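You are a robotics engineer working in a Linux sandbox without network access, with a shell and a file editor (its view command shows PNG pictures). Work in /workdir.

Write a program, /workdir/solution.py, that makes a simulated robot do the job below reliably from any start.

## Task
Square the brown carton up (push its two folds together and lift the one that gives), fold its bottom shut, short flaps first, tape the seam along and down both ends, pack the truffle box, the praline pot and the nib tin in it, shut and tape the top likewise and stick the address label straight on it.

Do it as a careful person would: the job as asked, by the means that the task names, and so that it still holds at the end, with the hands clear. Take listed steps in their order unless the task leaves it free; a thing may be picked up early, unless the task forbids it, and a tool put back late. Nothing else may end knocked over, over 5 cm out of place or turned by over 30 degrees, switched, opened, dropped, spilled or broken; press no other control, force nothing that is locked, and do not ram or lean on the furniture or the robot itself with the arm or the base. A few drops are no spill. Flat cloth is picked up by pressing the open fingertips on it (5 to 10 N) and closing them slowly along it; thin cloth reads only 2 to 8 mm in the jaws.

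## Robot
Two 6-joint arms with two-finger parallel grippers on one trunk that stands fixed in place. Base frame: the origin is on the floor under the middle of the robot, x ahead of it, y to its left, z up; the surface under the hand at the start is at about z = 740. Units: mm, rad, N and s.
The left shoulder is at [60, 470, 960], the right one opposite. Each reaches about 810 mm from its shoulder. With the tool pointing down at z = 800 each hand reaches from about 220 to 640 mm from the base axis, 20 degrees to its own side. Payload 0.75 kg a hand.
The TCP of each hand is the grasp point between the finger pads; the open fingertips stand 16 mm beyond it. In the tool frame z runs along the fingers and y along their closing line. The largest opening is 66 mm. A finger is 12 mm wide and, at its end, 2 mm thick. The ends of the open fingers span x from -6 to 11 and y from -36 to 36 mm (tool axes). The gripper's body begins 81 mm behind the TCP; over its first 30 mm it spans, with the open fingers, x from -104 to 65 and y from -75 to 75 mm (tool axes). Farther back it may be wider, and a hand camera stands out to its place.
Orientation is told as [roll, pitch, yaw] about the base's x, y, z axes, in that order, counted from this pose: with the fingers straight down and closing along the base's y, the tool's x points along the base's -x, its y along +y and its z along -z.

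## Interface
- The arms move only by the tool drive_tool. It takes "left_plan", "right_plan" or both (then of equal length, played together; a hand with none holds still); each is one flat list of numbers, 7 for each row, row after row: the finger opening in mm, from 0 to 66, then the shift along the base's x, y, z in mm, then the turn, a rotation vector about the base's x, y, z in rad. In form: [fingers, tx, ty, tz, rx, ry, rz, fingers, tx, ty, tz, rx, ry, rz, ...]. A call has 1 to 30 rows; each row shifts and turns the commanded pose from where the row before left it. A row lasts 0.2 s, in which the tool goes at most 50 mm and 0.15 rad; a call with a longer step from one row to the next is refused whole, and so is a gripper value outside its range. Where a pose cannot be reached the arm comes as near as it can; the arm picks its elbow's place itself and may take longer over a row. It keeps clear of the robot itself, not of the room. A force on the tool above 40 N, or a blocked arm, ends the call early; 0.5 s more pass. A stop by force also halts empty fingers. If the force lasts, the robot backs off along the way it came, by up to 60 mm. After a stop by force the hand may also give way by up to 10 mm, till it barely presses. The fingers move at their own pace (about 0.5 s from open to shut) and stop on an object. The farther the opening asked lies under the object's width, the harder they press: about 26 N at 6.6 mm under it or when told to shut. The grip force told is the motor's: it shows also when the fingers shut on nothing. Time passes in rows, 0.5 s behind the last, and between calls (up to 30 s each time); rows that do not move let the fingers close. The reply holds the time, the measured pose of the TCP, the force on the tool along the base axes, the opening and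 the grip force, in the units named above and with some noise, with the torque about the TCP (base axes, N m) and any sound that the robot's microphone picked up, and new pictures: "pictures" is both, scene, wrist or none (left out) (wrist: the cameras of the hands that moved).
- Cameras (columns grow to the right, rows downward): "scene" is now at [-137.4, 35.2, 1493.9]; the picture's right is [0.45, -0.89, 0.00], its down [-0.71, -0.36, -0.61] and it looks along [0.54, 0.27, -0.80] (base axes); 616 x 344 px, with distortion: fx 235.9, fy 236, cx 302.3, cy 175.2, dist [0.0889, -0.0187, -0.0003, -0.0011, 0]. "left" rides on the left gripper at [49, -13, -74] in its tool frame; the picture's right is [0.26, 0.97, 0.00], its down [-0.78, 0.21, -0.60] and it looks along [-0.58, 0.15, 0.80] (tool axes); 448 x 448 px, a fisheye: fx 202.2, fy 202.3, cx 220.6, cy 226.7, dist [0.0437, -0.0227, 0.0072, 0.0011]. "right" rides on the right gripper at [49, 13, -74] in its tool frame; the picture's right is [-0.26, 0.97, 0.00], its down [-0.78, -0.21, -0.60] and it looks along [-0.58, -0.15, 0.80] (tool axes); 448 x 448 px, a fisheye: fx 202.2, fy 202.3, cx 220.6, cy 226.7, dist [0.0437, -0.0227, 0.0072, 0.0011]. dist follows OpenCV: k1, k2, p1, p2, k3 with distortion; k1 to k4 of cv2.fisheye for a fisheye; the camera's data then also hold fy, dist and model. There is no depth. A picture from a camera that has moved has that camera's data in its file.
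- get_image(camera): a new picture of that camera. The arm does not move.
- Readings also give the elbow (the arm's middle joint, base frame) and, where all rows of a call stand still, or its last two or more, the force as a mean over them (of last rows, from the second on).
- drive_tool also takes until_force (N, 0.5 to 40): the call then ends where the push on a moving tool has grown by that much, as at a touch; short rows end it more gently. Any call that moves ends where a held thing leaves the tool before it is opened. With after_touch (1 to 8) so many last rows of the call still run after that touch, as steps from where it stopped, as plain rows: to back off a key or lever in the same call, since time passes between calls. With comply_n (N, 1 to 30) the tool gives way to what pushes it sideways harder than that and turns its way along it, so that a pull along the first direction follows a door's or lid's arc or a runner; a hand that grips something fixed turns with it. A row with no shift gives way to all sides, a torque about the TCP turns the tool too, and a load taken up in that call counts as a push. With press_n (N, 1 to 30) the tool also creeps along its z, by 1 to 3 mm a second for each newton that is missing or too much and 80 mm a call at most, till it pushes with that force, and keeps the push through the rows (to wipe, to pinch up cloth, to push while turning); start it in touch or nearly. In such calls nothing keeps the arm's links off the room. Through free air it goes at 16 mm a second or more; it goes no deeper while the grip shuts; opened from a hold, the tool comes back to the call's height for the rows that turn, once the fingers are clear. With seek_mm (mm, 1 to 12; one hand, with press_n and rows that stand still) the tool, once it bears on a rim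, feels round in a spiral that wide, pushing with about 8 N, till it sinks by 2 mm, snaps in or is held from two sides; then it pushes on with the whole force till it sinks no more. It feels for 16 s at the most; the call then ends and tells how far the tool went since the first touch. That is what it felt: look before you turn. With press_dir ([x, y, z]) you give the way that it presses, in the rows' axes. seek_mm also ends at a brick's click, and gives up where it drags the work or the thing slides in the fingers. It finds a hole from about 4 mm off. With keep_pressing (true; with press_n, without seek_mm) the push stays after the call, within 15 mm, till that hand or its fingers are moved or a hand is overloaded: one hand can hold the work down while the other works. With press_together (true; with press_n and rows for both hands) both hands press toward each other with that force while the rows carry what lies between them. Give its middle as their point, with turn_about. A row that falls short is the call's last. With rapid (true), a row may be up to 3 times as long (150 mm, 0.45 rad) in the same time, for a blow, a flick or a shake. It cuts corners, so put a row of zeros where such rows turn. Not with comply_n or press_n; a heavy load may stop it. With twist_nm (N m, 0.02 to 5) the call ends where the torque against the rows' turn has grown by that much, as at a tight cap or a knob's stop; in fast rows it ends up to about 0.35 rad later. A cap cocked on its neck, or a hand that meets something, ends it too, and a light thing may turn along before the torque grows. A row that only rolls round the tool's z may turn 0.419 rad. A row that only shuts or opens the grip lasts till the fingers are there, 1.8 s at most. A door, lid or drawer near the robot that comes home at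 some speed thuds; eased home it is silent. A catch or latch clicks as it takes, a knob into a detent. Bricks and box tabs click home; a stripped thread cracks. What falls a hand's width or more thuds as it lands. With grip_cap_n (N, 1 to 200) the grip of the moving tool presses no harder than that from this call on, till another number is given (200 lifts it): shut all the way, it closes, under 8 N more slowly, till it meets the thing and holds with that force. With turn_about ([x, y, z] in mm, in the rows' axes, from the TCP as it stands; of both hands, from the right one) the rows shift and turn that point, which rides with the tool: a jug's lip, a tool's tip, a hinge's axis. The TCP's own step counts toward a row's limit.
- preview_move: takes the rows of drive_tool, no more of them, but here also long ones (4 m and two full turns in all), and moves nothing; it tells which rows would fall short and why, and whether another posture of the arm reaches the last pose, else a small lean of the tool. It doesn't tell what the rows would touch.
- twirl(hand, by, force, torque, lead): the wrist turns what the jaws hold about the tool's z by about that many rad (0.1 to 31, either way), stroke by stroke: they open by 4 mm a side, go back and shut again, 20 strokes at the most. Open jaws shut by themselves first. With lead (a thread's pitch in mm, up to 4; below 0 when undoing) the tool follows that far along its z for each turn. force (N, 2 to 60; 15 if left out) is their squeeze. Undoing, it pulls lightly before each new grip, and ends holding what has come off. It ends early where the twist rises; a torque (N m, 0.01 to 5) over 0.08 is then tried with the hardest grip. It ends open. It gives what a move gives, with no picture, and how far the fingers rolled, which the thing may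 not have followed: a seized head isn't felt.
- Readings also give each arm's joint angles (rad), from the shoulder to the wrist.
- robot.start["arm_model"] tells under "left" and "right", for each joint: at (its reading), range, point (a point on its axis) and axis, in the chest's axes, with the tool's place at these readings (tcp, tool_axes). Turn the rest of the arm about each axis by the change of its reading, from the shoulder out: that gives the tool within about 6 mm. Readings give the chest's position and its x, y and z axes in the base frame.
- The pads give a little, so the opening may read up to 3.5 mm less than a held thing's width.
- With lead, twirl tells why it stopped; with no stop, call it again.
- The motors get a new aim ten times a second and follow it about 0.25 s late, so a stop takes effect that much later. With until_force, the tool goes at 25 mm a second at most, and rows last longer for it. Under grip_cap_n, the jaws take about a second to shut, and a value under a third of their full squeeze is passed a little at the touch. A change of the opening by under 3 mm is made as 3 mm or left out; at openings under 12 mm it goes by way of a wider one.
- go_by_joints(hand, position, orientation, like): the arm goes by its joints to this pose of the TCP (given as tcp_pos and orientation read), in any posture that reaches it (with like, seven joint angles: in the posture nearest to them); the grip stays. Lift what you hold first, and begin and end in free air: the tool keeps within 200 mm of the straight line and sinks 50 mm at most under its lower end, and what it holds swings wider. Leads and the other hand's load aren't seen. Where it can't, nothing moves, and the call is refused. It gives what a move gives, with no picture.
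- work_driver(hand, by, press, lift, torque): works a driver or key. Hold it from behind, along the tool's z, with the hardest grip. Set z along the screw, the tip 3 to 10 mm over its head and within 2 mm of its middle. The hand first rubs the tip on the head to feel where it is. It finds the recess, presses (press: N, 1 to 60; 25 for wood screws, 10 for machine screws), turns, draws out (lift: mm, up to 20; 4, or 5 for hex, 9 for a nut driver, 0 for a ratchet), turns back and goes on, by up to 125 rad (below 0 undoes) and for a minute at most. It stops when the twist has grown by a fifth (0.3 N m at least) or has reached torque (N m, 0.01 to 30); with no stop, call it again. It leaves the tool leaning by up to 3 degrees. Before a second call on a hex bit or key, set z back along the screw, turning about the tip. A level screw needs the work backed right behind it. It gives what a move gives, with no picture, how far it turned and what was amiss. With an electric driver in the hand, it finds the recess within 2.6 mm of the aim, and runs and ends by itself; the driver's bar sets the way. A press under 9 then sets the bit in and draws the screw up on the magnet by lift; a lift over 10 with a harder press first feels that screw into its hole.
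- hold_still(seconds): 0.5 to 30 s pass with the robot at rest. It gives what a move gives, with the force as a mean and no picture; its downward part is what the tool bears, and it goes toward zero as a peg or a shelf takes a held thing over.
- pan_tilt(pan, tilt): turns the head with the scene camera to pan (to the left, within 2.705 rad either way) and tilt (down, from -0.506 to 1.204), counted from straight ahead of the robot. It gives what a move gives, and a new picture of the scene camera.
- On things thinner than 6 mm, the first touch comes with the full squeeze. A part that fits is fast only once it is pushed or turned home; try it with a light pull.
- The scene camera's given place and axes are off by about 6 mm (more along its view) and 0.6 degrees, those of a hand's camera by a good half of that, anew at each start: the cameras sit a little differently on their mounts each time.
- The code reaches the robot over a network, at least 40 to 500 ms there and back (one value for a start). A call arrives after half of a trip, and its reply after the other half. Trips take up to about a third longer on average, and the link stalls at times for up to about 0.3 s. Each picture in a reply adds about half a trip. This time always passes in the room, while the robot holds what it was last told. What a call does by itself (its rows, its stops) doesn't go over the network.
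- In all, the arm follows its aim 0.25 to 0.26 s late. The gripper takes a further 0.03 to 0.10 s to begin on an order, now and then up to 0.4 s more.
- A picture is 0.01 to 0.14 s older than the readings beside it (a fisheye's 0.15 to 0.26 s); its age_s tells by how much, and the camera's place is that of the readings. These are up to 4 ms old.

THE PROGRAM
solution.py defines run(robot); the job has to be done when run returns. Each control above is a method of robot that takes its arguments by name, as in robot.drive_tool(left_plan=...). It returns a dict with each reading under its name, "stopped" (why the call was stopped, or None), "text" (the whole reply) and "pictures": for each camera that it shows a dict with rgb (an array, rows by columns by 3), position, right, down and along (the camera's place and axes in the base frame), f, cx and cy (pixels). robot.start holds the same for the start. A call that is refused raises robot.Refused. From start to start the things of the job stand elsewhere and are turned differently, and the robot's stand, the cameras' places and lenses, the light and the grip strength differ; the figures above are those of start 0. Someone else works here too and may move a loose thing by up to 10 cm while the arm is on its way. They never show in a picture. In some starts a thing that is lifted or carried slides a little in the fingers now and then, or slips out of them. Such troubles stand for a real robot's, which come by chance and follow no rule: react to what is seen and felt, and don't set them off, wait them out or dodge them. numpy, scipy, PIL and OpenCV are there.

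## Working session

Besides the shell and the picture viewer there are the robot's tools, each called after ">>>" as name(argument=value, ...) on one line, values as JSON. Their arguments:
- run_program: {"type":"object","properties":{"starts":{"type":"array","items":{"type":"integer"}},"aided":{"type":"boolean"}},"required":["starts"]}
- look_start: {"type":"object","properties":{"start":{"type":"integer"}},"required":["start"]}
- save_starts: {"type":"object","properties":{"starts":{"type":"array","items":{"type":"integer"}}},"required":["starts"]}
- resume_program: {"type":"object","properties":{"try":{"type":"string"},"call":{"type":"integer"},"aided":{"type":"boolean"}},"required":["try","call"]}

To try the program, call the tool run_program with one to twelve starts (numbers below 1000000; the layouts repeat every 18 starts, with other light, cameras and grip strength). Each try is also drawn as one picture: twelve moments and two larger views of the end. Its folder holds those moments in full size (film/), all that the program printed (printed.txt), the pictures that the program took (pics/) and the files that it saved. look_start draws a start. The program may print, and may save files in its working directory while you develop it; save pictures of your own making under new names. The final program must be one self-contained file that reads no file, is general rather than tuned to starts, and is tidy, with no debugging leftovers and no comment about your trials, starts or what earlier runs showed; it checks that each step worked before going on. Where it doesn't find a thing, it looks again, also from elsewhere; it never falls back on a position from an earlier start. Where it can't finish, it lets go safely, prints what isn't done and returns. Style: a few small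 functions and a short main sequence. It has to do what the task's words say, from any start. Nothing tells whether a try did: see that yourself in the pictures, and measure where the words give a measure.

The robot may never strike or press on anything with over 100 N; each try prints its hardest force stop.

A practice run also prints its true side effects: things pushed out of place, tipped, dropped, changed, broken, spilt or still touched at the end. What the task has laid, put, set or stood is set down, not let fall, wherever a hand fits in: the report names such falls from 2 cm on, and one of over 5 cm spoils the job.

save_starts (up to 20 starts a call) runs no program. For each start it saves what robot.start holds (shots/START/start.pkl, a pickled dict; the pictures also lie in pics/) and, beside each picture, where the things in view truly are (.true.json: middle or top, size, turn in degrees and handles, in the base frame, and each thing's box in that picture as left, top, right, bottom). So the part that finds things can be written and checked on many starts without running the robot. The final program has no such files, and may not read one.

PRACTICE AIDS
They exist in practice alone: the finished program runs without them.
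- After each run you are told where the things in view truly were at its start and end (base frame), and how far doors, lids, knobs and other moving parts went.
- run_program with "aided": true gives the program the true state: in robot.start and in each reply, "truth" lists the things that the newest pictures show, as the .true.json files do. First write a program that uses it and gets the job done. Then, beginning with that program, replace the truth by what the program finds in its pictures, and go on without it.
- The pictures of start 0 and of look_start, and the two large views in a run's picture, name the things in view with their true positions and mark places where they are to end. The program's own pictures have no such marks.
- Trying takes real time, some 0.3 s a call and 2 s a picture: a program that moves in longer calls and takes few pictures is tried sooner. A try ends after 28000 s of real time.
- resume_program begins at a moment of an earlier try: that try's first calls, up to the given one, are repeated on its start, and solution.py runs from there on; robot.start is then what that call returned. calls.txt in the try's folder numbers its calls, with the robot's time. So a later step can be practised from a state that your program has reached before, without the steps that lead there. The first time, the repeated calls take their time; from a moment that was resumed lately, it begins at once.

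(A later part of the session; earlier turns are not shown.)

```bash
cd /workdir && cat fin/3_vision.py fin/5_setup.py
```

```text
# ---------------------------------------------------------------- vision

class View:
    """A picture whose camera is placed by the current calibration."""

    def __init__(self, name, picture, reply, calibration):
        self.name, self.picture, self.calibration, self.maps = name, picture, calibration, {}
        self.mount = vec(*picture["position"]), np.c_[picture["right"], picture["down"], picture["along"]]
        if name != "scene":
            p, R = tool_pose(reply, name)
            self.q, self.mount = joint_reading(reply, name), ((self.mount[0] - p) @ R, R.T @ self.mount[1])
        self.rgb = cv2.GaussianBlur(picture["rgb"].astype(np.float32) + 2, (0, 0), 0.6)
        self.rgb /= self.table_colour()

    @property
    def pose(self):
        p, R = self.mount[0] + self.mount[1] @ self.calibration[3:6], self.mount[1] @ turn(self.calibration[:3])
        if self.name == "scene":
            return p, R
        tcp, tool = true_pose(self.name, self.q, self.calibration)
        return tcp + tool @ p, tool @ R

    def project(self, points):
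        c, (p, R) = self.picture, self.pose
        local, k = (points - p) @ R, c["dist"]
        r = norm(local[..., :2], axis=-1, keepdims=True) + 1e-9
        angle = np.arctan2(r, local[..., 2:])
        if c["model"] == "fisheye":
            t = np.minimum(angle, 1.7)
            xy = local[..., :2] / r * t * np.polyval([*k[::-1], 1], t * t)
        else:
            t = np.tan(np.minimum(angle, 1.1))
            xy = local[..., :2] / r * t
            xy = xy * (np.polyval([k[4], k[1], k[0], 1], t * t) + 2 * xy @ [[k[3]], [k[2]]]) + t * t * [k[3], k[2]]
        return xy * [c["f"], c["fy"]] + [c["cx"], c["cy"]]

    def table_colour(self):
        rgb = sample(self.rgb, self.project(grid(range(280, 760, 12), range(-600, 420, 12), [TABLE])))
        rgb = rgb[(rgb.min(1) > 60) & (rgb.min(1) > 0.72 * rgb.max(1))]
        return np.median(rgb, 0) if len(rgb) > 30 else vec(140, 145, 148)

    def table_edge(self):
        """The x at which the table's top begins."""
        xs = np.arange(180, 400, 2.5)
        green = sample(self.rgb[..., 1], self.project(grid(xs, range(-60, 240, 5), [TABLE])))
        brightness = np.median(green.reshape(len(xs), -1), 1)
        return xs[np.argmax(brightness[4:] - brightness[:-4]) + 2]

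    def shows(self, colour, points):
        """How much the points look like a material, on average."""
        return sample(self.likeness(colour), self.project(points)).mean(-1)

    def likeness(self, colour):
        """How much each pixel looks like a material, from 0 to 1."""
        if colour not in self.maps:
            red, green, blue = np.moveaxis(self.rgb, -1, 0)
            warm, ruddy, lit = np.log(red / blue), np.log(red / green), (green - 0.2) / 0.1
            glare = self.picture["rgb"][..., 1] > 245
            tests = {"card": [(warm - 0.24) / 0.48, (0.7 - ruddy) / 0.3, lit],
                     "red": [(ruddy - 0.5) / 0.9, (red - 0.3) / 0.2],
                     "amber": [(warm - 0.5) / 0.9, (red - 0.4) / 0.2],
                     "gold": [(warm - 0.4) / 0.5 + 2 * glare, (0.34 * warm - ruddy) / 0.12 + 2 * glare, lit],
                     "orange": [(warm - 0.7) / 0.2, (0.7 - ruddy) / 0.2, (ruddy - 0.27) / 0.1],
                     "hub": [np.maximum(ruddy - 0.7, 2 * ruddy - warm - 0.27) / 0.5],
                     "teal": [(-ruddy - 0.1) / 0.12, (green / blue - 0.85) / 0.1, lit],
                     "steel": [(0.38 - warm) / 0.2, lit],
                     "white": [(green - 0.9) / 1.0, (0.3 - warm) / 0.2],
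                     "dark": [(0.6 - green) / 0.3],
                     "bare": [(green - 0.55) / 0.2, (0.2 - abs(warm)) / 0.15]}[colour]
            self.maps[colour] = np.clip(0.5 + np.min(tests, 0), 0, 1)
        return self.maps[colour]


def sample(image, pixels):
    flat = pixels.reshape(-1, 2)[:, ::-1].T
    layers = [map_coordinates(layer, flat, order=1, cval=1e-3) for layer in np.moveaxis(np.atleast_3d(image), -1, 0)]
    return np.stack(layers, -1).reshape(pixels.shape[:-1] + image.shape[2:])


def outline(view, solids):
    """Points on the solids' common outline, as (corner, corner, share) rows, and their outward normals in the picture."""
    eye, corners, first = view.pose[0], np.vstack(solids), 0
    cover, marks = np.zeros(np.multiply(view.rgb.shape[:2], 2), np.uint8), []
    for solid in solids:
        look = unit(solid.mean(0) - eye)
        side = unit(np.cross(look, vec(0.6, 0.8, 0.01)))
        local = (solid - eye) @ frame(look, side)
        ring = first + cv2.convexHull(np.float32(local[:, :2] / np.maximum(local[:, 2:], 1)), returnPoints=False)[:, 0]
        rim = np.array([(a, b, share) for a, b in zip(ring, np.roll(ring, -1))
                        for count in [1 + int(norm(corners[a] - corners[b]) / 7)] for share in np.arange(count + 1) / (count + 1)])
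        cv2.fillPoly(cover, [np.int32(view.project(between(corners, rim)) * 32)], 1, shift=4)
        marks.append(rim[rim[:, 2] > 0])
        first += len(solid)
    marks = np.vstack(marks)
    pixels = view.project(between(corners, marks))
    along = unit(view.project(between(corners, marks + [0, 0, 0.01])) - pixels + 1e-9)
    normals = along[:, ::-1] * [1, -1]
    free = sample(cover, (pixels + normals * 1.2) * 2) + sample(cover, (pixels + normals * 4) * 2) == 0
    return marks[free], normals[free]


def between(corners, marks):
    share = marks[:, 2:]
    return corners[marks[:, 0].astype(int)] * (1 - share) + corners[marks[:, 1].astype(int)] * share


def match(view, thing, reach):
    """Pairs outline points with the nearest edge of the thing's colour (if it has none, with the sharpest edge)."""
    solids = thing.solids()
    marks, normals = outline(view, solids)
    pixels, steps = view.project(between(np.vstack(solids), marks)), np.arange(-reach - 3, reach + 3.1, 0.5)
    probes = pixels[:, None] + normals[:, None] * steps[:, None]
    rgb = sample(view.rgb, probes)
    clear = np.minimum(rgb[:, 13:, 1], rgb[:, :-13].max(2)) > (0.45 if thing.colour not in ("white", "hub") else 0.05)
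    if thing.colour:
        like = sample(view.likeness(thing.colour), probes)
        inner, outer = like[:, 6:-7], like[:, 7:-6]
        edge = clear & (inner >= 0.5) & (outer < 0.5) & (like[:, 3:-10] > 0.6) & (like[:, 10:-3] < 0.4)
        offsets = steps[6:-7] + 0.5 * (inner - 0.5) / np.maximum(inner - outer, 1e-6)
        merit = np.where(edge, 99 - abs(offsets), 0)
    else:
        jump = abs(np.log(rgb[:, 4:-9] / rgb[:, 9:-4])).max(2)
        merit, offsets = np.where(clear & (jump > 0.05), jump, 0), steps[6:-7] + 0.25 + 0 * jump
    best = np.arange(len(marks)), merit.argmax(1)
    found = merit[best] > 0
    visible = clear[:, clear.shape[1] // 2].sum()
    return marks[found], (pixels + normals * offsets[best][:, None])[found], normals[found], visible


def adjust(views, thing, unknowns, reaches):
    """Fits (array, prior value, prior spread) unknowns in place so that the outline meets the pictures' edges.

    Returns for each view the share of the visible outline that does."""
    slots = [(array, i, prior[i], spread[i]) for array, prior, spread in unknowns for i in np.flatnonzero(spread)]

    def misfit():
        corners = np.vstack(thing.solids())
        return np.concatenate([((view.project(between(corners, marks)) - pixels) * normals).sum(1)
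                               for view, (marks, pixels, normals, _) in zip(views, matches)])

    for reach in reaches:
        matches = [match(view, thing, reach) for view in views]
        errors, slopes = misfit(), []
        for array, i, _, spread in slots:
            array[i] += spread / 1000
            slopes.append((misfit() - errors) * 1000)
            array[i] -= spread / 1000
        slopes, drift = np.array(slopes), vec(*[(array[i] - prior) / spread for array, i, prior, spread in slots])
        step = 0 * drift
        for _ in range(5):
            weighted = slopes * (1 / reach / (1 + ((errors + step @ slopes) / (reach / 4)) ** 2))
            step = -np.linalg.solve(weighted @ slopes.T + np.eye(len(slots)), weighted @ errors + drift)
        for (array, i, _, spread), change in zip(slots, step):
            array[i] += change * spread
    parts = np.split(misfit(), np.cumsum([len(found[0]) for found in matches]))
    return vec(*[(abs(part) < 0.75 * reach).sum() / max(found[3], 8) for part, found in zip(parts, matches)])


def colour_score(view, thing, shifts=0 * Z):
    """How well a thing's patches of colour suit the picture, at its place or at each of the shifts from there."""
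    spots = vec(*thing.place[:2], TABLE) + shifts[..., None, :]
    ahead = unit((spots - view.pose[0]) * FLAT) if thing.round else level(thing.place[2])
    scores = [view.shows(colour, spots + points[:, :1] * ahead + points[:, 1:2] * np.cross(Z, ahead) + points * Z)
              for colour, points in thing.patches.items()]
    return np.prod(scores, 0) ** (1 / len(scores))


def fit(view, thing, flaps=()):
    """Fits a thing's place and the angles of the named upper flaps, and returns the share of its outline that is seen there."""
    angles = [thing.flaps[name, UPPER] for name in flaps]
    reaches = ([8, 5] if thing.colour else []) if view.name == "scene" else [24, 12, 5] if thing.colour else [12, 5]
    for _ in range(3):
        before = thing.place.copy()
        unknowns = [(thing.place, before, thing.spread)] + [(angle, angle.copy(), [15]) for angle in angles]
        share, = adjust([view], thing, unknowns, reaches + [3, 2, 2])
        if norm((thing.place - before)[:3]) < 8:
            break
    return share * (thing.plausible and colour_score(view, thing) > 0.1)


def around(place):
    return grid(range(-130, 131, 5), range(-130, 131, 5), [0]) + place[:3] * FLAT


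def search(view, thing, spots, yaws, flaps=()):
    """Fits a thing where it was, and in case of doubt also from those spots and yaws at which its colours suit the picture."""
    starts = dict.fromkeys(deepcopy(thing) for _ in yaws)
    share = fit(view, thing, flaps)
    if share > 0.9:
        return share
    for guess, yaw in zip(starts, yaws):
        guess.place[:3] = 0, 0, yaw
        scores = colour_score(view, guess, spots)
        guess.place[:2], starts[guess] = spots[scores.argmax(), :2], scores.max()
    likely = [guess for guess, score in starts.items() if score >= 0.85 * max(starts.values())]
    merits = {guess: fit(view, guess, flaps) + colour_score(view, guess) for guess in likely}
    best = max(merits, key=merits.get)
    if merits[best] < share + colour_score(view, thing) + 0.1:
        return share
    thing.place[:] = best.place
    for name in flaps:
        thing.fold([name], best.flaps[name, UPPER][0])
    return fit(view, thing, flaps)


# ---------------------------------------------------------------- getting to know the scene and the arms

def survey(cell):
    cell.robot.pan_tilt(pan=0.0, tilt=0.95)
    for arm in cell.arms:
        arm.park()
    cell.find(cell.carton)


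def viewpoints(arm, carton, random):
    """Poses from which the hand's camera sees the flat carton, with the wrist in all kinds of postures."""
    corners, aims = np.vstack(carton.solids()), []
    while len(aims) < 9:
        p = carton.pose[0] + random.uniform((-220, -200, 130), (150, 200, 270)) - Y * 60 * HANDS[arm.hand]
        aim = Aim(p, lean(*random.uniform((-180, 0, -180), (180, 85, 180))), 66)
        rays, roll = unit((corners - p) @ aim.R - vec(49, 0, -74)), abs(inverse(arm.hand, p, aim.R)[3])
        in_view = (rays @ vec(-0.58, -0.15 * HANDS[arm.hand], 0.8) > 0.5) & (rays[:, 0] > -0.4)
        if (in_view.mean() > 0.6 and np.digitize(roll, (0.8, 1.8)) == len(aims) % 3 and arm.ease(aim) > 20
                and p[0] < 640 and (p - aim.R[:, 2] * HAND)[0] > 200 and arm.points(aim)[:, 2].min() > 870):
            aims.append(aim)
    return sorted(aims, key=lambda aim: inverse(arm.hand, aim.p, aim.R)[3])


def calibrate(cell):
    """The flat carton serves as the pattern from which the cameras' mounts and the joints' offsets are learned."""
    carton, views = cell.carton, []
    for calibration in cell.calibrations.values():
        calibration[:] = 0
    cell.track(carton)
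    for arm in cell.arms:
        for aim in viewpoints(arm, carton, cell.random):
            arm.travel(aim, floor=880)
            cell.wait(0.5)
            views.append(cell.look(arm.hand))
        arm.park()
    views.append(cell.look("scene"))
    unknowns = [(calibration, np.zeros(17), CAMERA_SPREAD if camera == "scene" else ARM_SPREAD)
                for camera, calibration in cell.calibrations.items()]
    shares = adjust(views, carton, unknowns + [(carton.place, carton.place.copy(), carton.spread)], (30, 20, 10, 5, 3, 2, 2))
    require(shares.min() > 0.6, "the pictures of the carton do not agree")
    cell.edge = views[-1].table_edge()
    for thing in cell.others:
        cell.find(thing)


# ---------------------------------------------------------------- squaring the carton up and standing it on end

def left_fold(place):
    return vec(*place[:2], TABLE + 4) + level(place[2]) * (110 + 75 * np.cos(rad(place[3])))


def right_fold(fold, yaw, corner):
    return fold - level(yaw) * (220 + 150 * np.cos(rad(corner))) + Z * 150 * np.sin(rad(corner))


def opening_room(cell, place):
    """The room that the hands have beside the folds of the flat carton at a place."""
    fold, along, yaw = left_fold(place), level(place[2]), place[2]
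    return min(cell.left.ease(tips(fold + along * 14 - Z * 4, lean(yaw + 180, 2)), cell.others),
               cell.right.ease(tips(right_fold(fold, yaw, 0) - along * 12 + Z * 4, lean(yaw, 26)), cell.others))


def drag_into_place(cell):
    """Slides the flat carton under the fingertips to where both hands have room at its folds. It only turns while it slides."""
    right, carton = cell.right, cell.carton
    target = max(grid(range(380, 431, 10), range(-230, -149, 10), (86, 90, 94, 98), [2]),
                 key=lambda place: min(opening_room(cell, place), 25) - norm((place[:3] - (405, -170, 90)) * (1, 0.5, 3)) / 15)
    for tolerance in (14, 18, 24, 30):
        cell.track(carton)
        if norm((carton.place - target)[:3] * (1, 1, 3)) < tolerance and opening_room(cell, carton.place) > 3:
            return

        def on(place, height, force=0):
            return tips(vec(*place[:2], TABLE + 11 + height), lean(place[2] - 90, 5), 66, -Z * force)

        right.travel(on(carton.place, 50), floor=880)
        if cell.track(carton) > 8:
            continue
        right.move(on(carton.place, 6), step=12)
        right.move(on(carton.place, 0, 12), step=2, trim=0)
        strokes = np.linspace(carton.place, target, 3 + 2 * round(abs(target - carton.place)[2] / 7))
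        strokes[1::2, :2] -= 20 * (len(strokes) > 3)
        right.move([on(place, 0, 12) for place in strokes[1:]], step=8, swing=0.04, trim=0)
        right.move([on(target, 2), on(target, 60)], step=10)
        carton.place[:3] = target[:3]
        right.park()
    raise Trouble("the flat carton does not slide into place")


def square_up(cell):
    """The left fingers stop the one fold while the right ones push and lift the other."""
    left, right, carton = cell.left, cell.right, cell.carton
    if carton.place[3] > 87:
        return
    if carton.place[3] < 8:
        drag_into_place(cell)
    fold, yaw, opened = left_fold(carton.place), carton.place[2], carton.place[3] - 2
    along = level(yaw)

    def stop(gap, height, tilt=2, force=0):
        return tips(fold + along * gap + Z * height, lean(yaw + 180, max(tilt, opened - 44)), 66, -Z * force)

    def lift(corner, bite, height):
        return tips(right_fold(fold, yaw, max(corner, opened)) + along * bite + Z * height, lean(yaw, 26), 66)

    left.travel(stop(15, 90), floor=880)
    right.travel(lift(0, -12, 80), floor=880)
    require(cell.track(carton) < 6, "the carton has moved")
    cell.both(stop(14, 12), lift(0, -12, 14), step=12)
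    cell.both(stop(13, 2), lift(0, -12, 4), step=4)
    left.move(stop(13, -4, force=12), step=2, trim=0)
    right.move(lift(0, 26, 4), step=5, trim=0)
    right.move([lift(corner, 30 - corner / 5, -3) for corner in (8, 16, 25, 42)], step=6, trim=0)
    for share, corner, tilt in ((0, 44, 2), (0.3, 52, 7), (0.55, 60, 14), (0.75, 75, 32), (0.95, 90, 45), (1, 102, 50)):
        shift = share * (fold[1] + 115)
        cell.both(stop(8 - shift, 3, tilt), lift(corner, 18 - corner / 7 - shift, -2), step=6, trim=0)
    carton.place[:], carton.spread[3] = (*(fold - along * (shift + 95))[:2], yaw, 101), 10
    cell.track(carton)
    require(carton.place[3] > 80, "the carton has not opened")
    left.move([stop(gap - shift, height, tilt) for gap, height, tilt in ((35, 15, 48), (70, 100, 35), (70, 190, 40))], trim=0)
    overbend(cell)


def overbend(cell):
    """Presses the opened carton on to its creases' end, so that it springs back to just square."""
    left, right, carton = cell.left, cell.right, cell.carton
    fold, yaw, opened = left_fold(carton.place), *carton.place[2:]

    def on_roof(corner, gap, force=0):
        return tips(right_fold(fold, yaw, corner) + level(yaw) * 185 + Z * gap, lean(yaw + 200, 50), 66, -Z * force)

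    def on_fold(corner, bite=4, height=0):
        return tips(right_fold(fold, yaw, corner) + level(yaw) * bite + Z * height, lean(yaw, 26), 66)

    left.move(on_roof(opened, 35))
    left.move(on_roof(opened, 16), step=6)
    left.move(on_roof(opened, 7, 3), step=3, trim=0)
    corners = (108, 116, 124, 130, 135)
    cell.both([on_roof(corner, 7, 4) for corner in corners], [on_fold(corner, 0) for corner in corners], step=6, trim=0)
    cell.wait(8)
    left.move(on_roof(130, 50), step=10, trim=0)
    left.park()
    right.move([on_fold(corner, 4, 5) for corner in (128, 115, 100, 85, 75)] + [on_fold(75, -40, 45)], step=8, trim=0)
    carton.place[:] = *(fold - level(yaw) * 110)[:2], yaw, 90
    cell.track(carton)
    require(87 < carton.place[3] < 98, "the carton has not stayed square")


WORK_PLACE = vec(391, -161, 127.5, 90)  # only close to here can both hands reach all over the upturned carton


def stand_on_end(cell):
    """Pinches the long wall that lies on top and stands the carton bottom up; if it has swung round, sets it right."""
    right, carton = cell.right, cell.carton

    def at(back, height, pitch):
        pivot, out, _ = carton.flap("near", 0, LOWER)
        return Aim(pivot + out * back + Z * height, turn(np.cross(out, Z) * rad(pitch)) @ frame(-out, -Z))

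    def over(place, height):
        far = level(place[2] - 90)
        return Aim(vec(*place[:2], TABLE + 177 + height) + far * 77, frame(-Z, -far))

    if not carton.standing:
        square_up(cell)
        come_to(cell, lambda: {right: at(100, 110, 30)._replace(opening=60)})
        right.move(at(104, 24, 14), step=20)
        right.move([at(50, 14, 5), at(5, 0, 0)], step=10)
        way = [at(5, 80, 15), at(-25, 130, 50), over(WORK_PLACE, 40)]
    elif abs(carton.place[2] - WORK_PLACE[2]) > 10:
        come_to(cell, lambda: {right: over(carton.place, 98)._replace(opening=44)})
        right.move(over(carton.place, 0), step=10)
        way = [over(carton.place, 20), over(WORK_PLACE, 20)]
    else:
        return
    right.grip(0)
    require(1 < right.width < 8, "the carton's wall is not between the fingers")
    right.holding = carton
    right.move(way, swing=0.08, trim=0)
    right.move(over(WORK_PLACE, 15), step=10)
    right.move(over(WORK_PLACE, 0), step=4, trim=0)
    right.holding = None
    carton.place[:], carton.standing = WORK_PLACE, True
    right.grip(40)
    right.park(floor=carton.rim)
    cell.track(carton)
```

```bash
cd /workdir && cat fin/6_close.py fin/8_label.py fin/9_main.py
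```

```text
# ---------------------------------------------------------------- folding the flaps

LONG_FLAP = {"left": "far", "right": "near"}


def on_flap(carton, wall, radius, angle, gap, tilt, opening, skew=0, aside=0, force=0):
    """Fingertips on the outside of a flap that is folded by `angle`, `radius` from its crease."""
    pivot, span, normal = carton.flap(wall, angle)
    point = pivot + span * radius + normal * gap + carton.wall(wall)[2] * aside
    return tips(point, lean(heading(-carton.wall(wall)[1]) + skew, tilt), opening, -normal * force)


def on_long_flap(carton, hand, angle, gap=6, aside=25):
    force = 4 * min(1, angle / 22) * (gap <= 6)
    return on_flap(carton, LONG_FLAP[hand], 66 - angle / 8, angle, gap, 50, 0, 45 - 5 * HANDS[hand], aside, force)


def fold_short_flaps(cell):
    """Both hands push at once, with the fingertips square enough to the flaps to keep the carton from giving way sideways."""
    carton = cell.carton

    def at(radius, angle, gap, tilt=47):
        return {arm: on_flap(carton, arm.hand, radius, angle, gap, tilt, 60) for arm in cell.arms}

    come_to(cell, lambda: at(65, 0, 28, 67))
    cell.move(at(60, 0, 15, 67))
    for radius, angle, tilt in ((60, 10, 67), (59, 30, 57), (56, 50, 47), (50, 70, 47), (45, 93, 47)):
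        cell.move(at(radius, angle, 7, tilt), step=6, swing=0.07, hold=1)
    cell.wait(2)
    for angle, gap in ((65, 10), (35, 14), (30, 35)):
        cell.move(at(55, angle, gap), step=10, hold=0, trim=0)
    carton.fold(HANDS, 54)


def crease(cell, wall):
    """Squeezes a short flap against its wall from above, so that it stays level when it is let go."""
    right, carton = cell.right, cell.carton

    def astride(opening, height, gap):
        pivot, _, out = carton.flap(wall, 0)
        return tips(pivot - out * (opening / 2 - 2 - gap) + Z * height, frame(-Z, out * -HANDS[wall]), opening)

    come_to(cell, lambda: {right: astride(58, 65, 10)})
    right.move(astride(58, 0, 10), step=6, hold=1)
    right.move(astride(58, -27, 10), step=5)
    right.move(astride(50, -27, 2), step=5)
    right.move(astride(22, -27, 0), step=4, hold=6, trim=0)
    require(right.width < 30, f"the {wall} short flap does not give way")
    cell.wait(4)
    right.move(astride(54, -27, 6), step=5, trim=0)
    right.move(astride(54, 70, 6), step=12, hold=0, trim=0)
    carton.fold([wall], 88)


def push_long_flaps(cell, arms, angles, aside=25):
    for angle in angles:
        cell.move({arm: on_long_flap(cell.carton, arm.hand, angle, aside=aside) for arm in arms}, step=5, hold=1, trim=0.4)


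def release_long_flaps(cell):
    carton = cell.carton
    cell.wait(6)
    cell.move({arm: [on_long_flap(carton, arm.hand, angle, 10) for angle in (70, 50, 35)] for arm in cell.arms}, step=10, trim=0)
    for arm in cell.arms:
        arm.park(floor=carton.rim)
    carton.fold(WALLS, 88)
    carton.fold(LONG_FLAP.values(), 52)
    cell.track(carton, flaps=LONG_FLAP.values())
    require(min(carton.flaps[wall, UPPER] for wall in WALLS) > 38, "a long flap has not folded")


def fold_long_flaps(cell):
    carton = cell.carton
    come_to(cell, lambda: {arm: on_long_flap(carton, arm.hand, 0, 28) for arm in cell.arms[::-1]})
    for gap in (18, 8):
        cell.move({arm: on_long_flap(carton, arm.hand, 0, gap) for arm in cell.arms}, step=6)
    push_long_flaps(cell, cell.arms, range(8, 90, 8))
    release_long_flaps(cell)


def fold_bottom(cell):
    if cell.carton.flaps["near", UPPER] < 25:
        stand_on_end(cell)
        centre(cell)
        fold_short_flaps(cell)
        cell.left.park(floor=cell.carton.rim)
        for wall in HANDS:
            crease(cell, wall)
    fold_long_flaps(cell)


def fold_top(cell):
    """The pots leave no room to crease the left short flap, so it is held down till the near long flap covers it."""
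    left, right, carton = cell.left, cell.right, cell.carton

    def on_left_flap(radius, angle, gap, force=0):
        return on_flap(carton, "left", radius, angle, gap, 44, 0, aside=-36, force=force)

    if carton.flaps["near", UPPER] > 25:
        return fold_long_flaps(cell)
    fold_short_flaps(cell)
    left.move(on_left_flap(60, 30, 45))
    crease(cell, "right")
    come_to(cell, lambda: {right: on_long_flap(carton, "right", 0, 28, 60)})
    right.move(on_long_flap(carton, "right", 0, 12, 60), step=8)
    left.move(on_left_flap(40, 50, 10), step=8, hold=1)
    for angle in (65, 80, 90):
        left.move(on_left_flap(40, angle, 6, (angle - 50) / 8), step=4, trim=0.4)
    left.move(on_left_flap(36, 98, 5, 12), step=3, trim=0)
    left.bear_down(20)
    push_long_flaps(cell, [right], range(8, 90, 8), 60)
    right.move(on_flap(carton, "near", 64, 88, 6, 50, 0, 40, force=4), step=6, trim=0.4)
    right.move(on_flap(carton, "near", 64, 90, 4, 50, 0, 40, force=10), trim=0)
    right.bear_down(17)
    left.shift(Z * 12 + level(carton.place[2]) * 25, push=NO_PUSH, step=6, hold=0, trim=0)
    left.shift(Z * 50 + level(carton.place[2]) * 60, step=12, hold=0)
    carton.fold(("left", "near"), 88)
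    come_to(cell, lambda: {left: on_long_flap(carton, "left", 0, 28)})
    left.move(on_long_flap(carton, "left", 0, 10), step=8)
    push_long_flaps(cell, [left], range(8, 90, 8))
    release_long_flaps(cell)


# ---------------------------------------------------------------- taping

def handle_grasp(pitch, skew=0):
    """The tool's axes in the gun's, with the fingers across the handle and pointing `pitch` degrees towards the nose."""
    return yawed(skew) @ frame(X * np.sin(rad(pitch)) - Z * np.cos(rad(pitch)), -Y)


def take_gun(cell):
    """Once lifted, the gun swings till its handle rests against the hand, and the camera sees the red hub of its roll."""
    right, lying = cell.right, cell.gun
    grasps = [Held(right, lying, GUN_GRIP, handle_grasp(pitch, skew), 50) for skew in (0, -4, 4, -8, 8) for pitch in (44, 37, 30)]
    gun = pick_up(cell, lying, roomiest(grasps), cell.carton.rim, 200)
    if cell.gun_home is None:
        cell.gun_home = lying.place.copy()
    gun.R, gun.slack, gun.colour, gun.parts = handle_grasp(53), 0, "hub", [ring(GUN_ROLL + Z * 25.5, 37)]
    right.push_point = gun.in_tool(GUN_ROLL)
    right.shift(Z * 60, push=Z * 4, step=8, hold=3, trim=0)
    require(check_hold(cell, gun), "the tape gun does not sit in the hand as it should")
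    return gun


def hold_down(cell, along, far, skew, opening):
    """The left fingertips come down on the long flaps and keep them and the carton in place."""
    spot, R = cell.carton.top(along, far), lean(cell.carton.place[2] + 180 + skew, 50)
    cell.left.move(tips(spot + Z * 38, R, opening), step=10, hold=1)
    cell.left.move([tips(spot + Z * up, R, push=-Z * force) for up, force in ((22, 2), (10, 5), (4, 9))], step=4, trim=0)


def run_tape(cell, gun):
    """Up the right wall, along the seam and down the left wall, steered by where the roller is seen to be."""
    left, right, carton = cell.left, cell.right, cell.carton
    t = level(carton.place[2])
    steady = copy(gun)

    def aim(along, up, rake):
        return steady.aim(GUN_ROLLER, carton.top(along, 0, up), frame(np.cross(Z, t), -t) @ yawed(-rake))

    def roll(*way, against=NO_PUSH, force=0, gain=0.8, step=5, swing=0.05, hold=2):
        pressing = {"press_n": force, "press_dir": against.tolist()} if force else {}
        right.move([aim(*stop) for stop in way], step=step, swing=swing, hold=hold, trim=0, **pressing)
        check_hold(cell, gun)
        error = gun.at(GUN_ROLLER) - carton.top(way[-1][0], 0, way[-1][1])
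        require(norm(error) < 45, "the tape gun has left its path")
        right.error[:3] = gain * (error - against * (against @ error))
        return way[-1][1] + error[2]

    right.travel(aim(-170, 25, 50), floor=carton.top()[2] + 60)
    require(check_hold(cell, gun), "the tape gun does not sit in the hand as it should")
    steady.slip = gun.slip.copy()
    roll((-164, 10, 50))
    roll((-149, -32, 52), step=15)
    roll((-132, -38, 52))
    roll((-128, -38, 52), against=t, force=4, hold=28)
    roll((-126, -12, 50), against=t, force=4, step=3)
    roll((-126, 14, 46), step=3, gain=1)
    roll((-104, 16, 0), swing=0.08)
    roll((-102, 13, 0), against=-Z, force=2, hold=24)
    for along, rake in ((-70, -8), (-30, -12)):
        roll((along, 12, rake), against=-Z, force=1.5)
    left.shift(Z * 45 + t * 30, push=NO_PUSH, step=8, hold=0, trim=0)
    hold_down(cell, 60, 58, -45, 0)
    for along in (20, 70, 96):
        roll((along, 12, -12), against=-Z, force=1.5)
    roll((98, 32, -12), gain=1)
    roll((118, 18, -52), swing=0.08)
    roll((130, 14, -52), (131, -2, -52))
    roll((126, -2, -52), against=-t, force=4, hold=14)
    for up in (-10, -18, -25, -31, -35):
        if roll((126, up, -52), against=-t, force=4, step=3) < -30:
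            break
    for along, rake in ((126, -42), (126, -34), (129, -26)):
        roll((along, -35, rake), against=t)
    for along, up in ((150, -30), (155, -25), (155, 40)):
        roll((along, up, -26), step=8, gain=1)
    right.travel(aim(-164, 100, 10), floor=carton.top()[2] + 110)
    left.shift(Z * 45, push=NO_PUSH, step=8, trim=0)
    left.park()


def is_taped(view, carton, spots):
    """Whether the (along, up) spots on the seam's line are warmer in colour than the card on both sides."""
    rgb = sample(view.rgb, view.project(np.array([[carton.top(along, far, up) for far in (0, -42, 42)] for along, up in spots])))
    warmth = np.log(rgb[..., 0] / rgb[..., 2])
    return (warmth[:, 0] - warmth[:, 1:].min(1) > 0.2).all()


def check_tape(cell):
    carton = cell.carton
    cell.track(carton, flaps=LONG_FLAP.values())
    require(min(carton.flaps[wall, UPPER] for wall in WALLS) > 68, "the long flaps have come open")
    carton.fold(WALLS, 90)
    require(is_taped(cell.look("scene"), carton, grid(range(-95, 96, 10), [0])), "the tape does not cover the seam")
    for arm in cell.arms:
        side = HANDS[arm.hand]
        arm.travel(Aim(carton.top(-190 * side, 0, 30), lean(carton.place[2] + 97 - 97 * side, 40), 66), floor=carton.top()[2] + 30)
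        taped = is_taped(cell.look(arm.hand), carton, grid([-114 * side], (-10, -20, -30)))
        arm.park()
        require(taped, f"the tape does not run down the {arm.hand} end")


def tape_seam(cell):
    left, carton = cell.left, cell.carton
    centre(cell)
    gun = take_gun(cell)
    come_to(cell, lambda: {left: tips(carton.top(8, 0, 60), lean(carton.place[2] + 180, 50), 66)})
    hold_down(cell, 8, 0, 0, 66)
    carton.fold(WALLS, 90)
    cell.track(carton)
    run_tape(cell, gun)
    aside = 0 if carton.flaps["far", LOWER] > 45 else -60  # out of the way till the carton has been turned over
    put_back(cell, gun, cell.gun_home + Y * aside, carton.top()[2] + 50)
    check_tape(cell)


# ---------------------------------------------------------------- carrying the carton between both hands

def between_hands(cell, p, yaw, tilt=82, roll=0, gap=0, force=9):
    """The left fingertips are a pivot on one end wall; the right ones press on the other and can roll the carton round."""
    t = level(yaw)
    spin, pivot = turn(-t * rad(roll)), lean(yaw + 184, 77, -55)
    driver = spin @ lean(yaw, tilt if roll < 90 else 180 - tilt, 180)
    return {cell.left: tips(p + t * (114 + gap) - spin @ Z * 11, pivot, 0, -t * force),
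            cell.right: tips(p - t * (114 + gap + 6 * np.cos(rad(tilt))) - driver @ X * 2, driver, 50, t * force)}


def carry(cell, *stops, step=4, swing=0.03, trim=0, hold=1):
    poses = [between_hands(cell, *stop) for stop in stops]
    cell.move({arm: [pose[arm] for pose in poses] for arm in cell.arms}, step=step, swing=swing, trim=trim, hold=hold)


def clamp(cell, depth):
    """Presses on both end walls, `depth` under the top, and lifts the carton a little."""
    carton = cell.carton
    come_to(cell, lambda: between_hands(cell, carton.top(up=35 - depth), carton.place[2], gap=32, force=0))
    for gap, force in ((20, 0), (6, 0), (0, 0), (0, 4.5), (0, 9)):
        stop = carton.top(up=gap * 0.7 - depth), carton.place[2], 82, 0, gap, force
        carry(cell, stop, step=3 + gap / 4, trim=0.8 * (gap > 0), hold=2)
    carry(cell, (carton.top(up=15 - depth), carton.place[2]), hold=0)


def unclamp(cell, place, height, roll):
    end = vec(*place[:2], TABLE + height)
    carry(cell, (end + Z * 20, place[2], 82, roll), (end, place[2], 82, roll))
    for force in (4.5, 0):
        carry(cell, (end, place[2], 82, roll, 0, force), hold=2)
    carry(cell, (end + Z * 10, place[2], 80, roll, 20, 0), step=6, swing=0.08)
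    carry(cell, (end + Z * 150, place[2], 65, roll, 45, 0), step=20, swing=0.08)
    cell.carton.place[:] = place
    for arm in cell.arms:
        arm.park()


def centre(cell):
    """Brings the upturned carton back to its work place if it has wandered."""
    if cell.carton.flaps["far", LOWER] < 45 and norm((cell.carton.place - WORK_PLACE)[:3] * (1, 1, 3)) > 18:
        clamp(cell, 30)
        unclamp(cell, WORK_PLACE, 145, 0)
        cell.track(cell.carton)


def turn_over(cell):
    carton, high = cell.carton, vec(390, -155, 895)
    if carton.flaps["far", LOWER] > 45:
        return
    centre(cell)
    clamp(cell, 75)
    carry(cell, (high, 122, 90))
    carry(cell, *[(high, 122, 90, roll) for roll in range(20, 181, 20)], swing=0.12)
    for wall in WALLS:
        carton.flaps[wall, LOWER][0], carton.flaps[wall, UPPER][0] = 90, 0
    unclamp(cell, vec(390, -168, 125, 90), 76, 180)
    cell.track(carton)


# ---------------------------------------------------------------- the label

def label_pinch(point, yaw, tilt, skew, opening=None):
    """The fingers lie above and below a label that points towards `yaw`, and come from `skew` degrees aside."""
    return Aim(point, yawed(yaw) @ turn(Y * rad(90 - tilt)) @ lean(skew, 90, 90), opening)


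def laying(carton, skew, along, up, tilt):
    return label_pinch(carton.top(along, 30, up), carton.place[2] + 180, tilt, skew)


def take_label(cell):
    """Pinches the label where it overhangs its feeder and draws it off. Returns the skew of the pinch."""
    left, label, carton = cell.left, cell.label, cell.carton

    def pinch(skew, back, up=0, away=0):
        point = label.at(vec(-55 - away, 0, 77 + up) - level(skew) * back)
        return label_pinch(point, label.place[2], 72, skew, 24 * (away == 0))

    def room(skew):
        aims = [pinch(skew, 0), pinch(skew, 50), pinch(skew, 0, 50, 90)]
        return min(10, *[left.ease(aim, [carton]) for aim in aims],
                   *[left.ease(laying(carton, skew, *stop)) for stop in ((50, 80, 72), (55, 13, 64), (110, 40, 64))])

    cell.track(label)
    skew = max(sorted(range(-45, 31, 5), key=abs), key=room)
    left.travel(pinch(skew, 50, 25), floor=880)
    require(cell.track(label) < 15, "the label has moved")
    fit(cell.look("left"), label)
    left.move(pinch(skew, 26), step=10)
    left.move(pinch(skew, 0), step=5)
    left.grip(0, grip_cap_n=200)
    left.move([pinch(skew, 0, up, away) for up, away in ((4, 15), (12, 45), (50, 90))], step=5, trim=0)
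    left.shift(Z * 60, step=10)
    require(cell.look("scene").shows("white", label.at(label.patches["white"])) < 0.5, "the label is still on its feeder")
    cell.label_taken = True
    return skew


def lay_label(cell):
    """The left hand lowers the label till its drooping end lies on the far long flap; the right one presses it on."""
    left, right, carton = cell.left, cell.right, cell.carton

    def press(along, up, force=0):
        return tips(carton.top(along, 30, up), lean(carton.place[2], 28), 44, -Z * force)

    skew = take_label(cell)
    cell.track(carton)
    left.travel(laying(carton, skew, 60, 125, 72), floor=975)
    come_to(cell, lambda: {right: press(-80, 70)})
    left.move(laying(carton, skew, 44, 80, 72))
    for stop in ((44, 62, 72), (46, 48, 72), (52, 32, 70), (55, 20, 66), (55, 13, 64)):
        left.move(laying(carton, skew, *stop), step=5)
    for along in (-44, -15, 15, 45):
        right.move(press(along, 14), step=8)
        right.move(press(along, 4, 7), step=3, hold=3, trim=0)
        right.move(press(along, 16), step=4, hold=0, trim=0)
        if along == -15:
            left.grip(10)
            left.move([laying(carton, skew, *stop) for stop in ((70, 18, 64), (100, 30, 64))], step=4, trim=0)
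            left.shift(Z * 60)
            left.park(floor=900)
    right.park(floor=900)


def stick_label(cell):
    carton, stuck = cell.carton, address_label(100)
    if not cell.label_taken:
        lay_label(cell)
    cell.track(carton)
    stuck.place[:] = *carton.top(0, 30)[:2], carton.place[2]
    del stuck.patches["dark"]
    require(fit(cell.look("scene"), stuck) > 0.4, "the label does not lie flat on the carton")
    require(abs(stuck.place[2] - carton.place[2]) < 6, "the label is not straight")
# ---------------------------------------------------------------- the job

STEPS = [("finding the carton", survey), ("calibrating the arms", calibrate), ("squaring the carton up", square_up),
         ("standing it bottom up", stand_on_end), ("folding the bottom", fold_bottom), ("taping the bottom", tape_seam),
         ("turning it over", turn_over), ("packing the truffle box", pack_next), ("packing the praline pot", pack_next),
         ("packing the nib tin", pack_next), ("folding the top", fold_top), ("taping the top", tape_seam),
         ("sticking the label on", stick_label)]


def manages(cell, action, *arguments, **options):
    with suppress(Trouble, cell.robot.Refused):
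        action(*arguments, **options)
        return True
    return False


def stand_back(cell):
    """Takes the free hands out of the way and puts back what is held. Returns whether both hands are empty."""
    for arm in sorted(cell.arms[::-1], key=lambda arm: arm.holding is not None):
        arm.error[:3] = (arm.pose.p - arm.goal.p) * (arm.loaded or not arm.push.any())
        for above in (0, 40, 80):
            if arm.loaded:
                manages(cell, put_back, cell, arm.holding, arm.holding.thing.place, cell.carton.rim + above, checked=False)
        if arm.loaded:
            return False
        arm.holding, arm.push_point = None, 0 * Z
        manages(cell, arm.move, arm.pose._replace(opening=min(66, arm.width + 30), push=NO_PUSH), trim=0, grip_cap_n=200)
        manages(cell, arm.park, floor=cell.carton.rim)
    return True


def take_stock(cell):
    """Measures the carton afresh, whatever its corners and its flaps have done."""
    carton, view = cell.carton, cell.look("scene")
    options = [(fit(view, carton) + 0.1, carton)]
    lying = [(corner, 0, 0, 0) for corner in range(2, 103, 20)]
    standing = [(90, 0, 0, 0), (90, 70, 0, 0), (90, 88, 52, 0), (90, 88, 52, 52), (90, 90, 90, 90)]
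    for corner, short, near, far in standing if carton.standing else lying:
        guess = deepcopy(carton)
        guess.place[3], guess.spread[3] = corner, 10 * (corner > 2)
        for wall, angle in zip(WALLS, (short, short, near, far)):
            guess.fold([wall], angle)
        options.append((search(view, guess, around(carton.place), carton.yaws), guess))
    cell.carton = max(options, key=lambda option: option[0])[1]


def attempt(cell, name, step):
    for tries in range(4):
        try:
            cell.retrying = tries > 0
            if cell.retrying:
                take_stock(cell)
            step(cell)
            return True
        except (Trouble, cell.robot.Refused) as trouble:
            print(f"Trouble with {name}: {trouble}.")
            if not stand_back(cell):
                break
    return False


def run(robot):
    cell = Cell(robot)
    for number, (name, step) in enumerate(STEPS):
        if not attempt(cell, name, step):
            print("Not done: " + ", ".join(name for name, _ in STEPS[number:]) + ".")
            return
```

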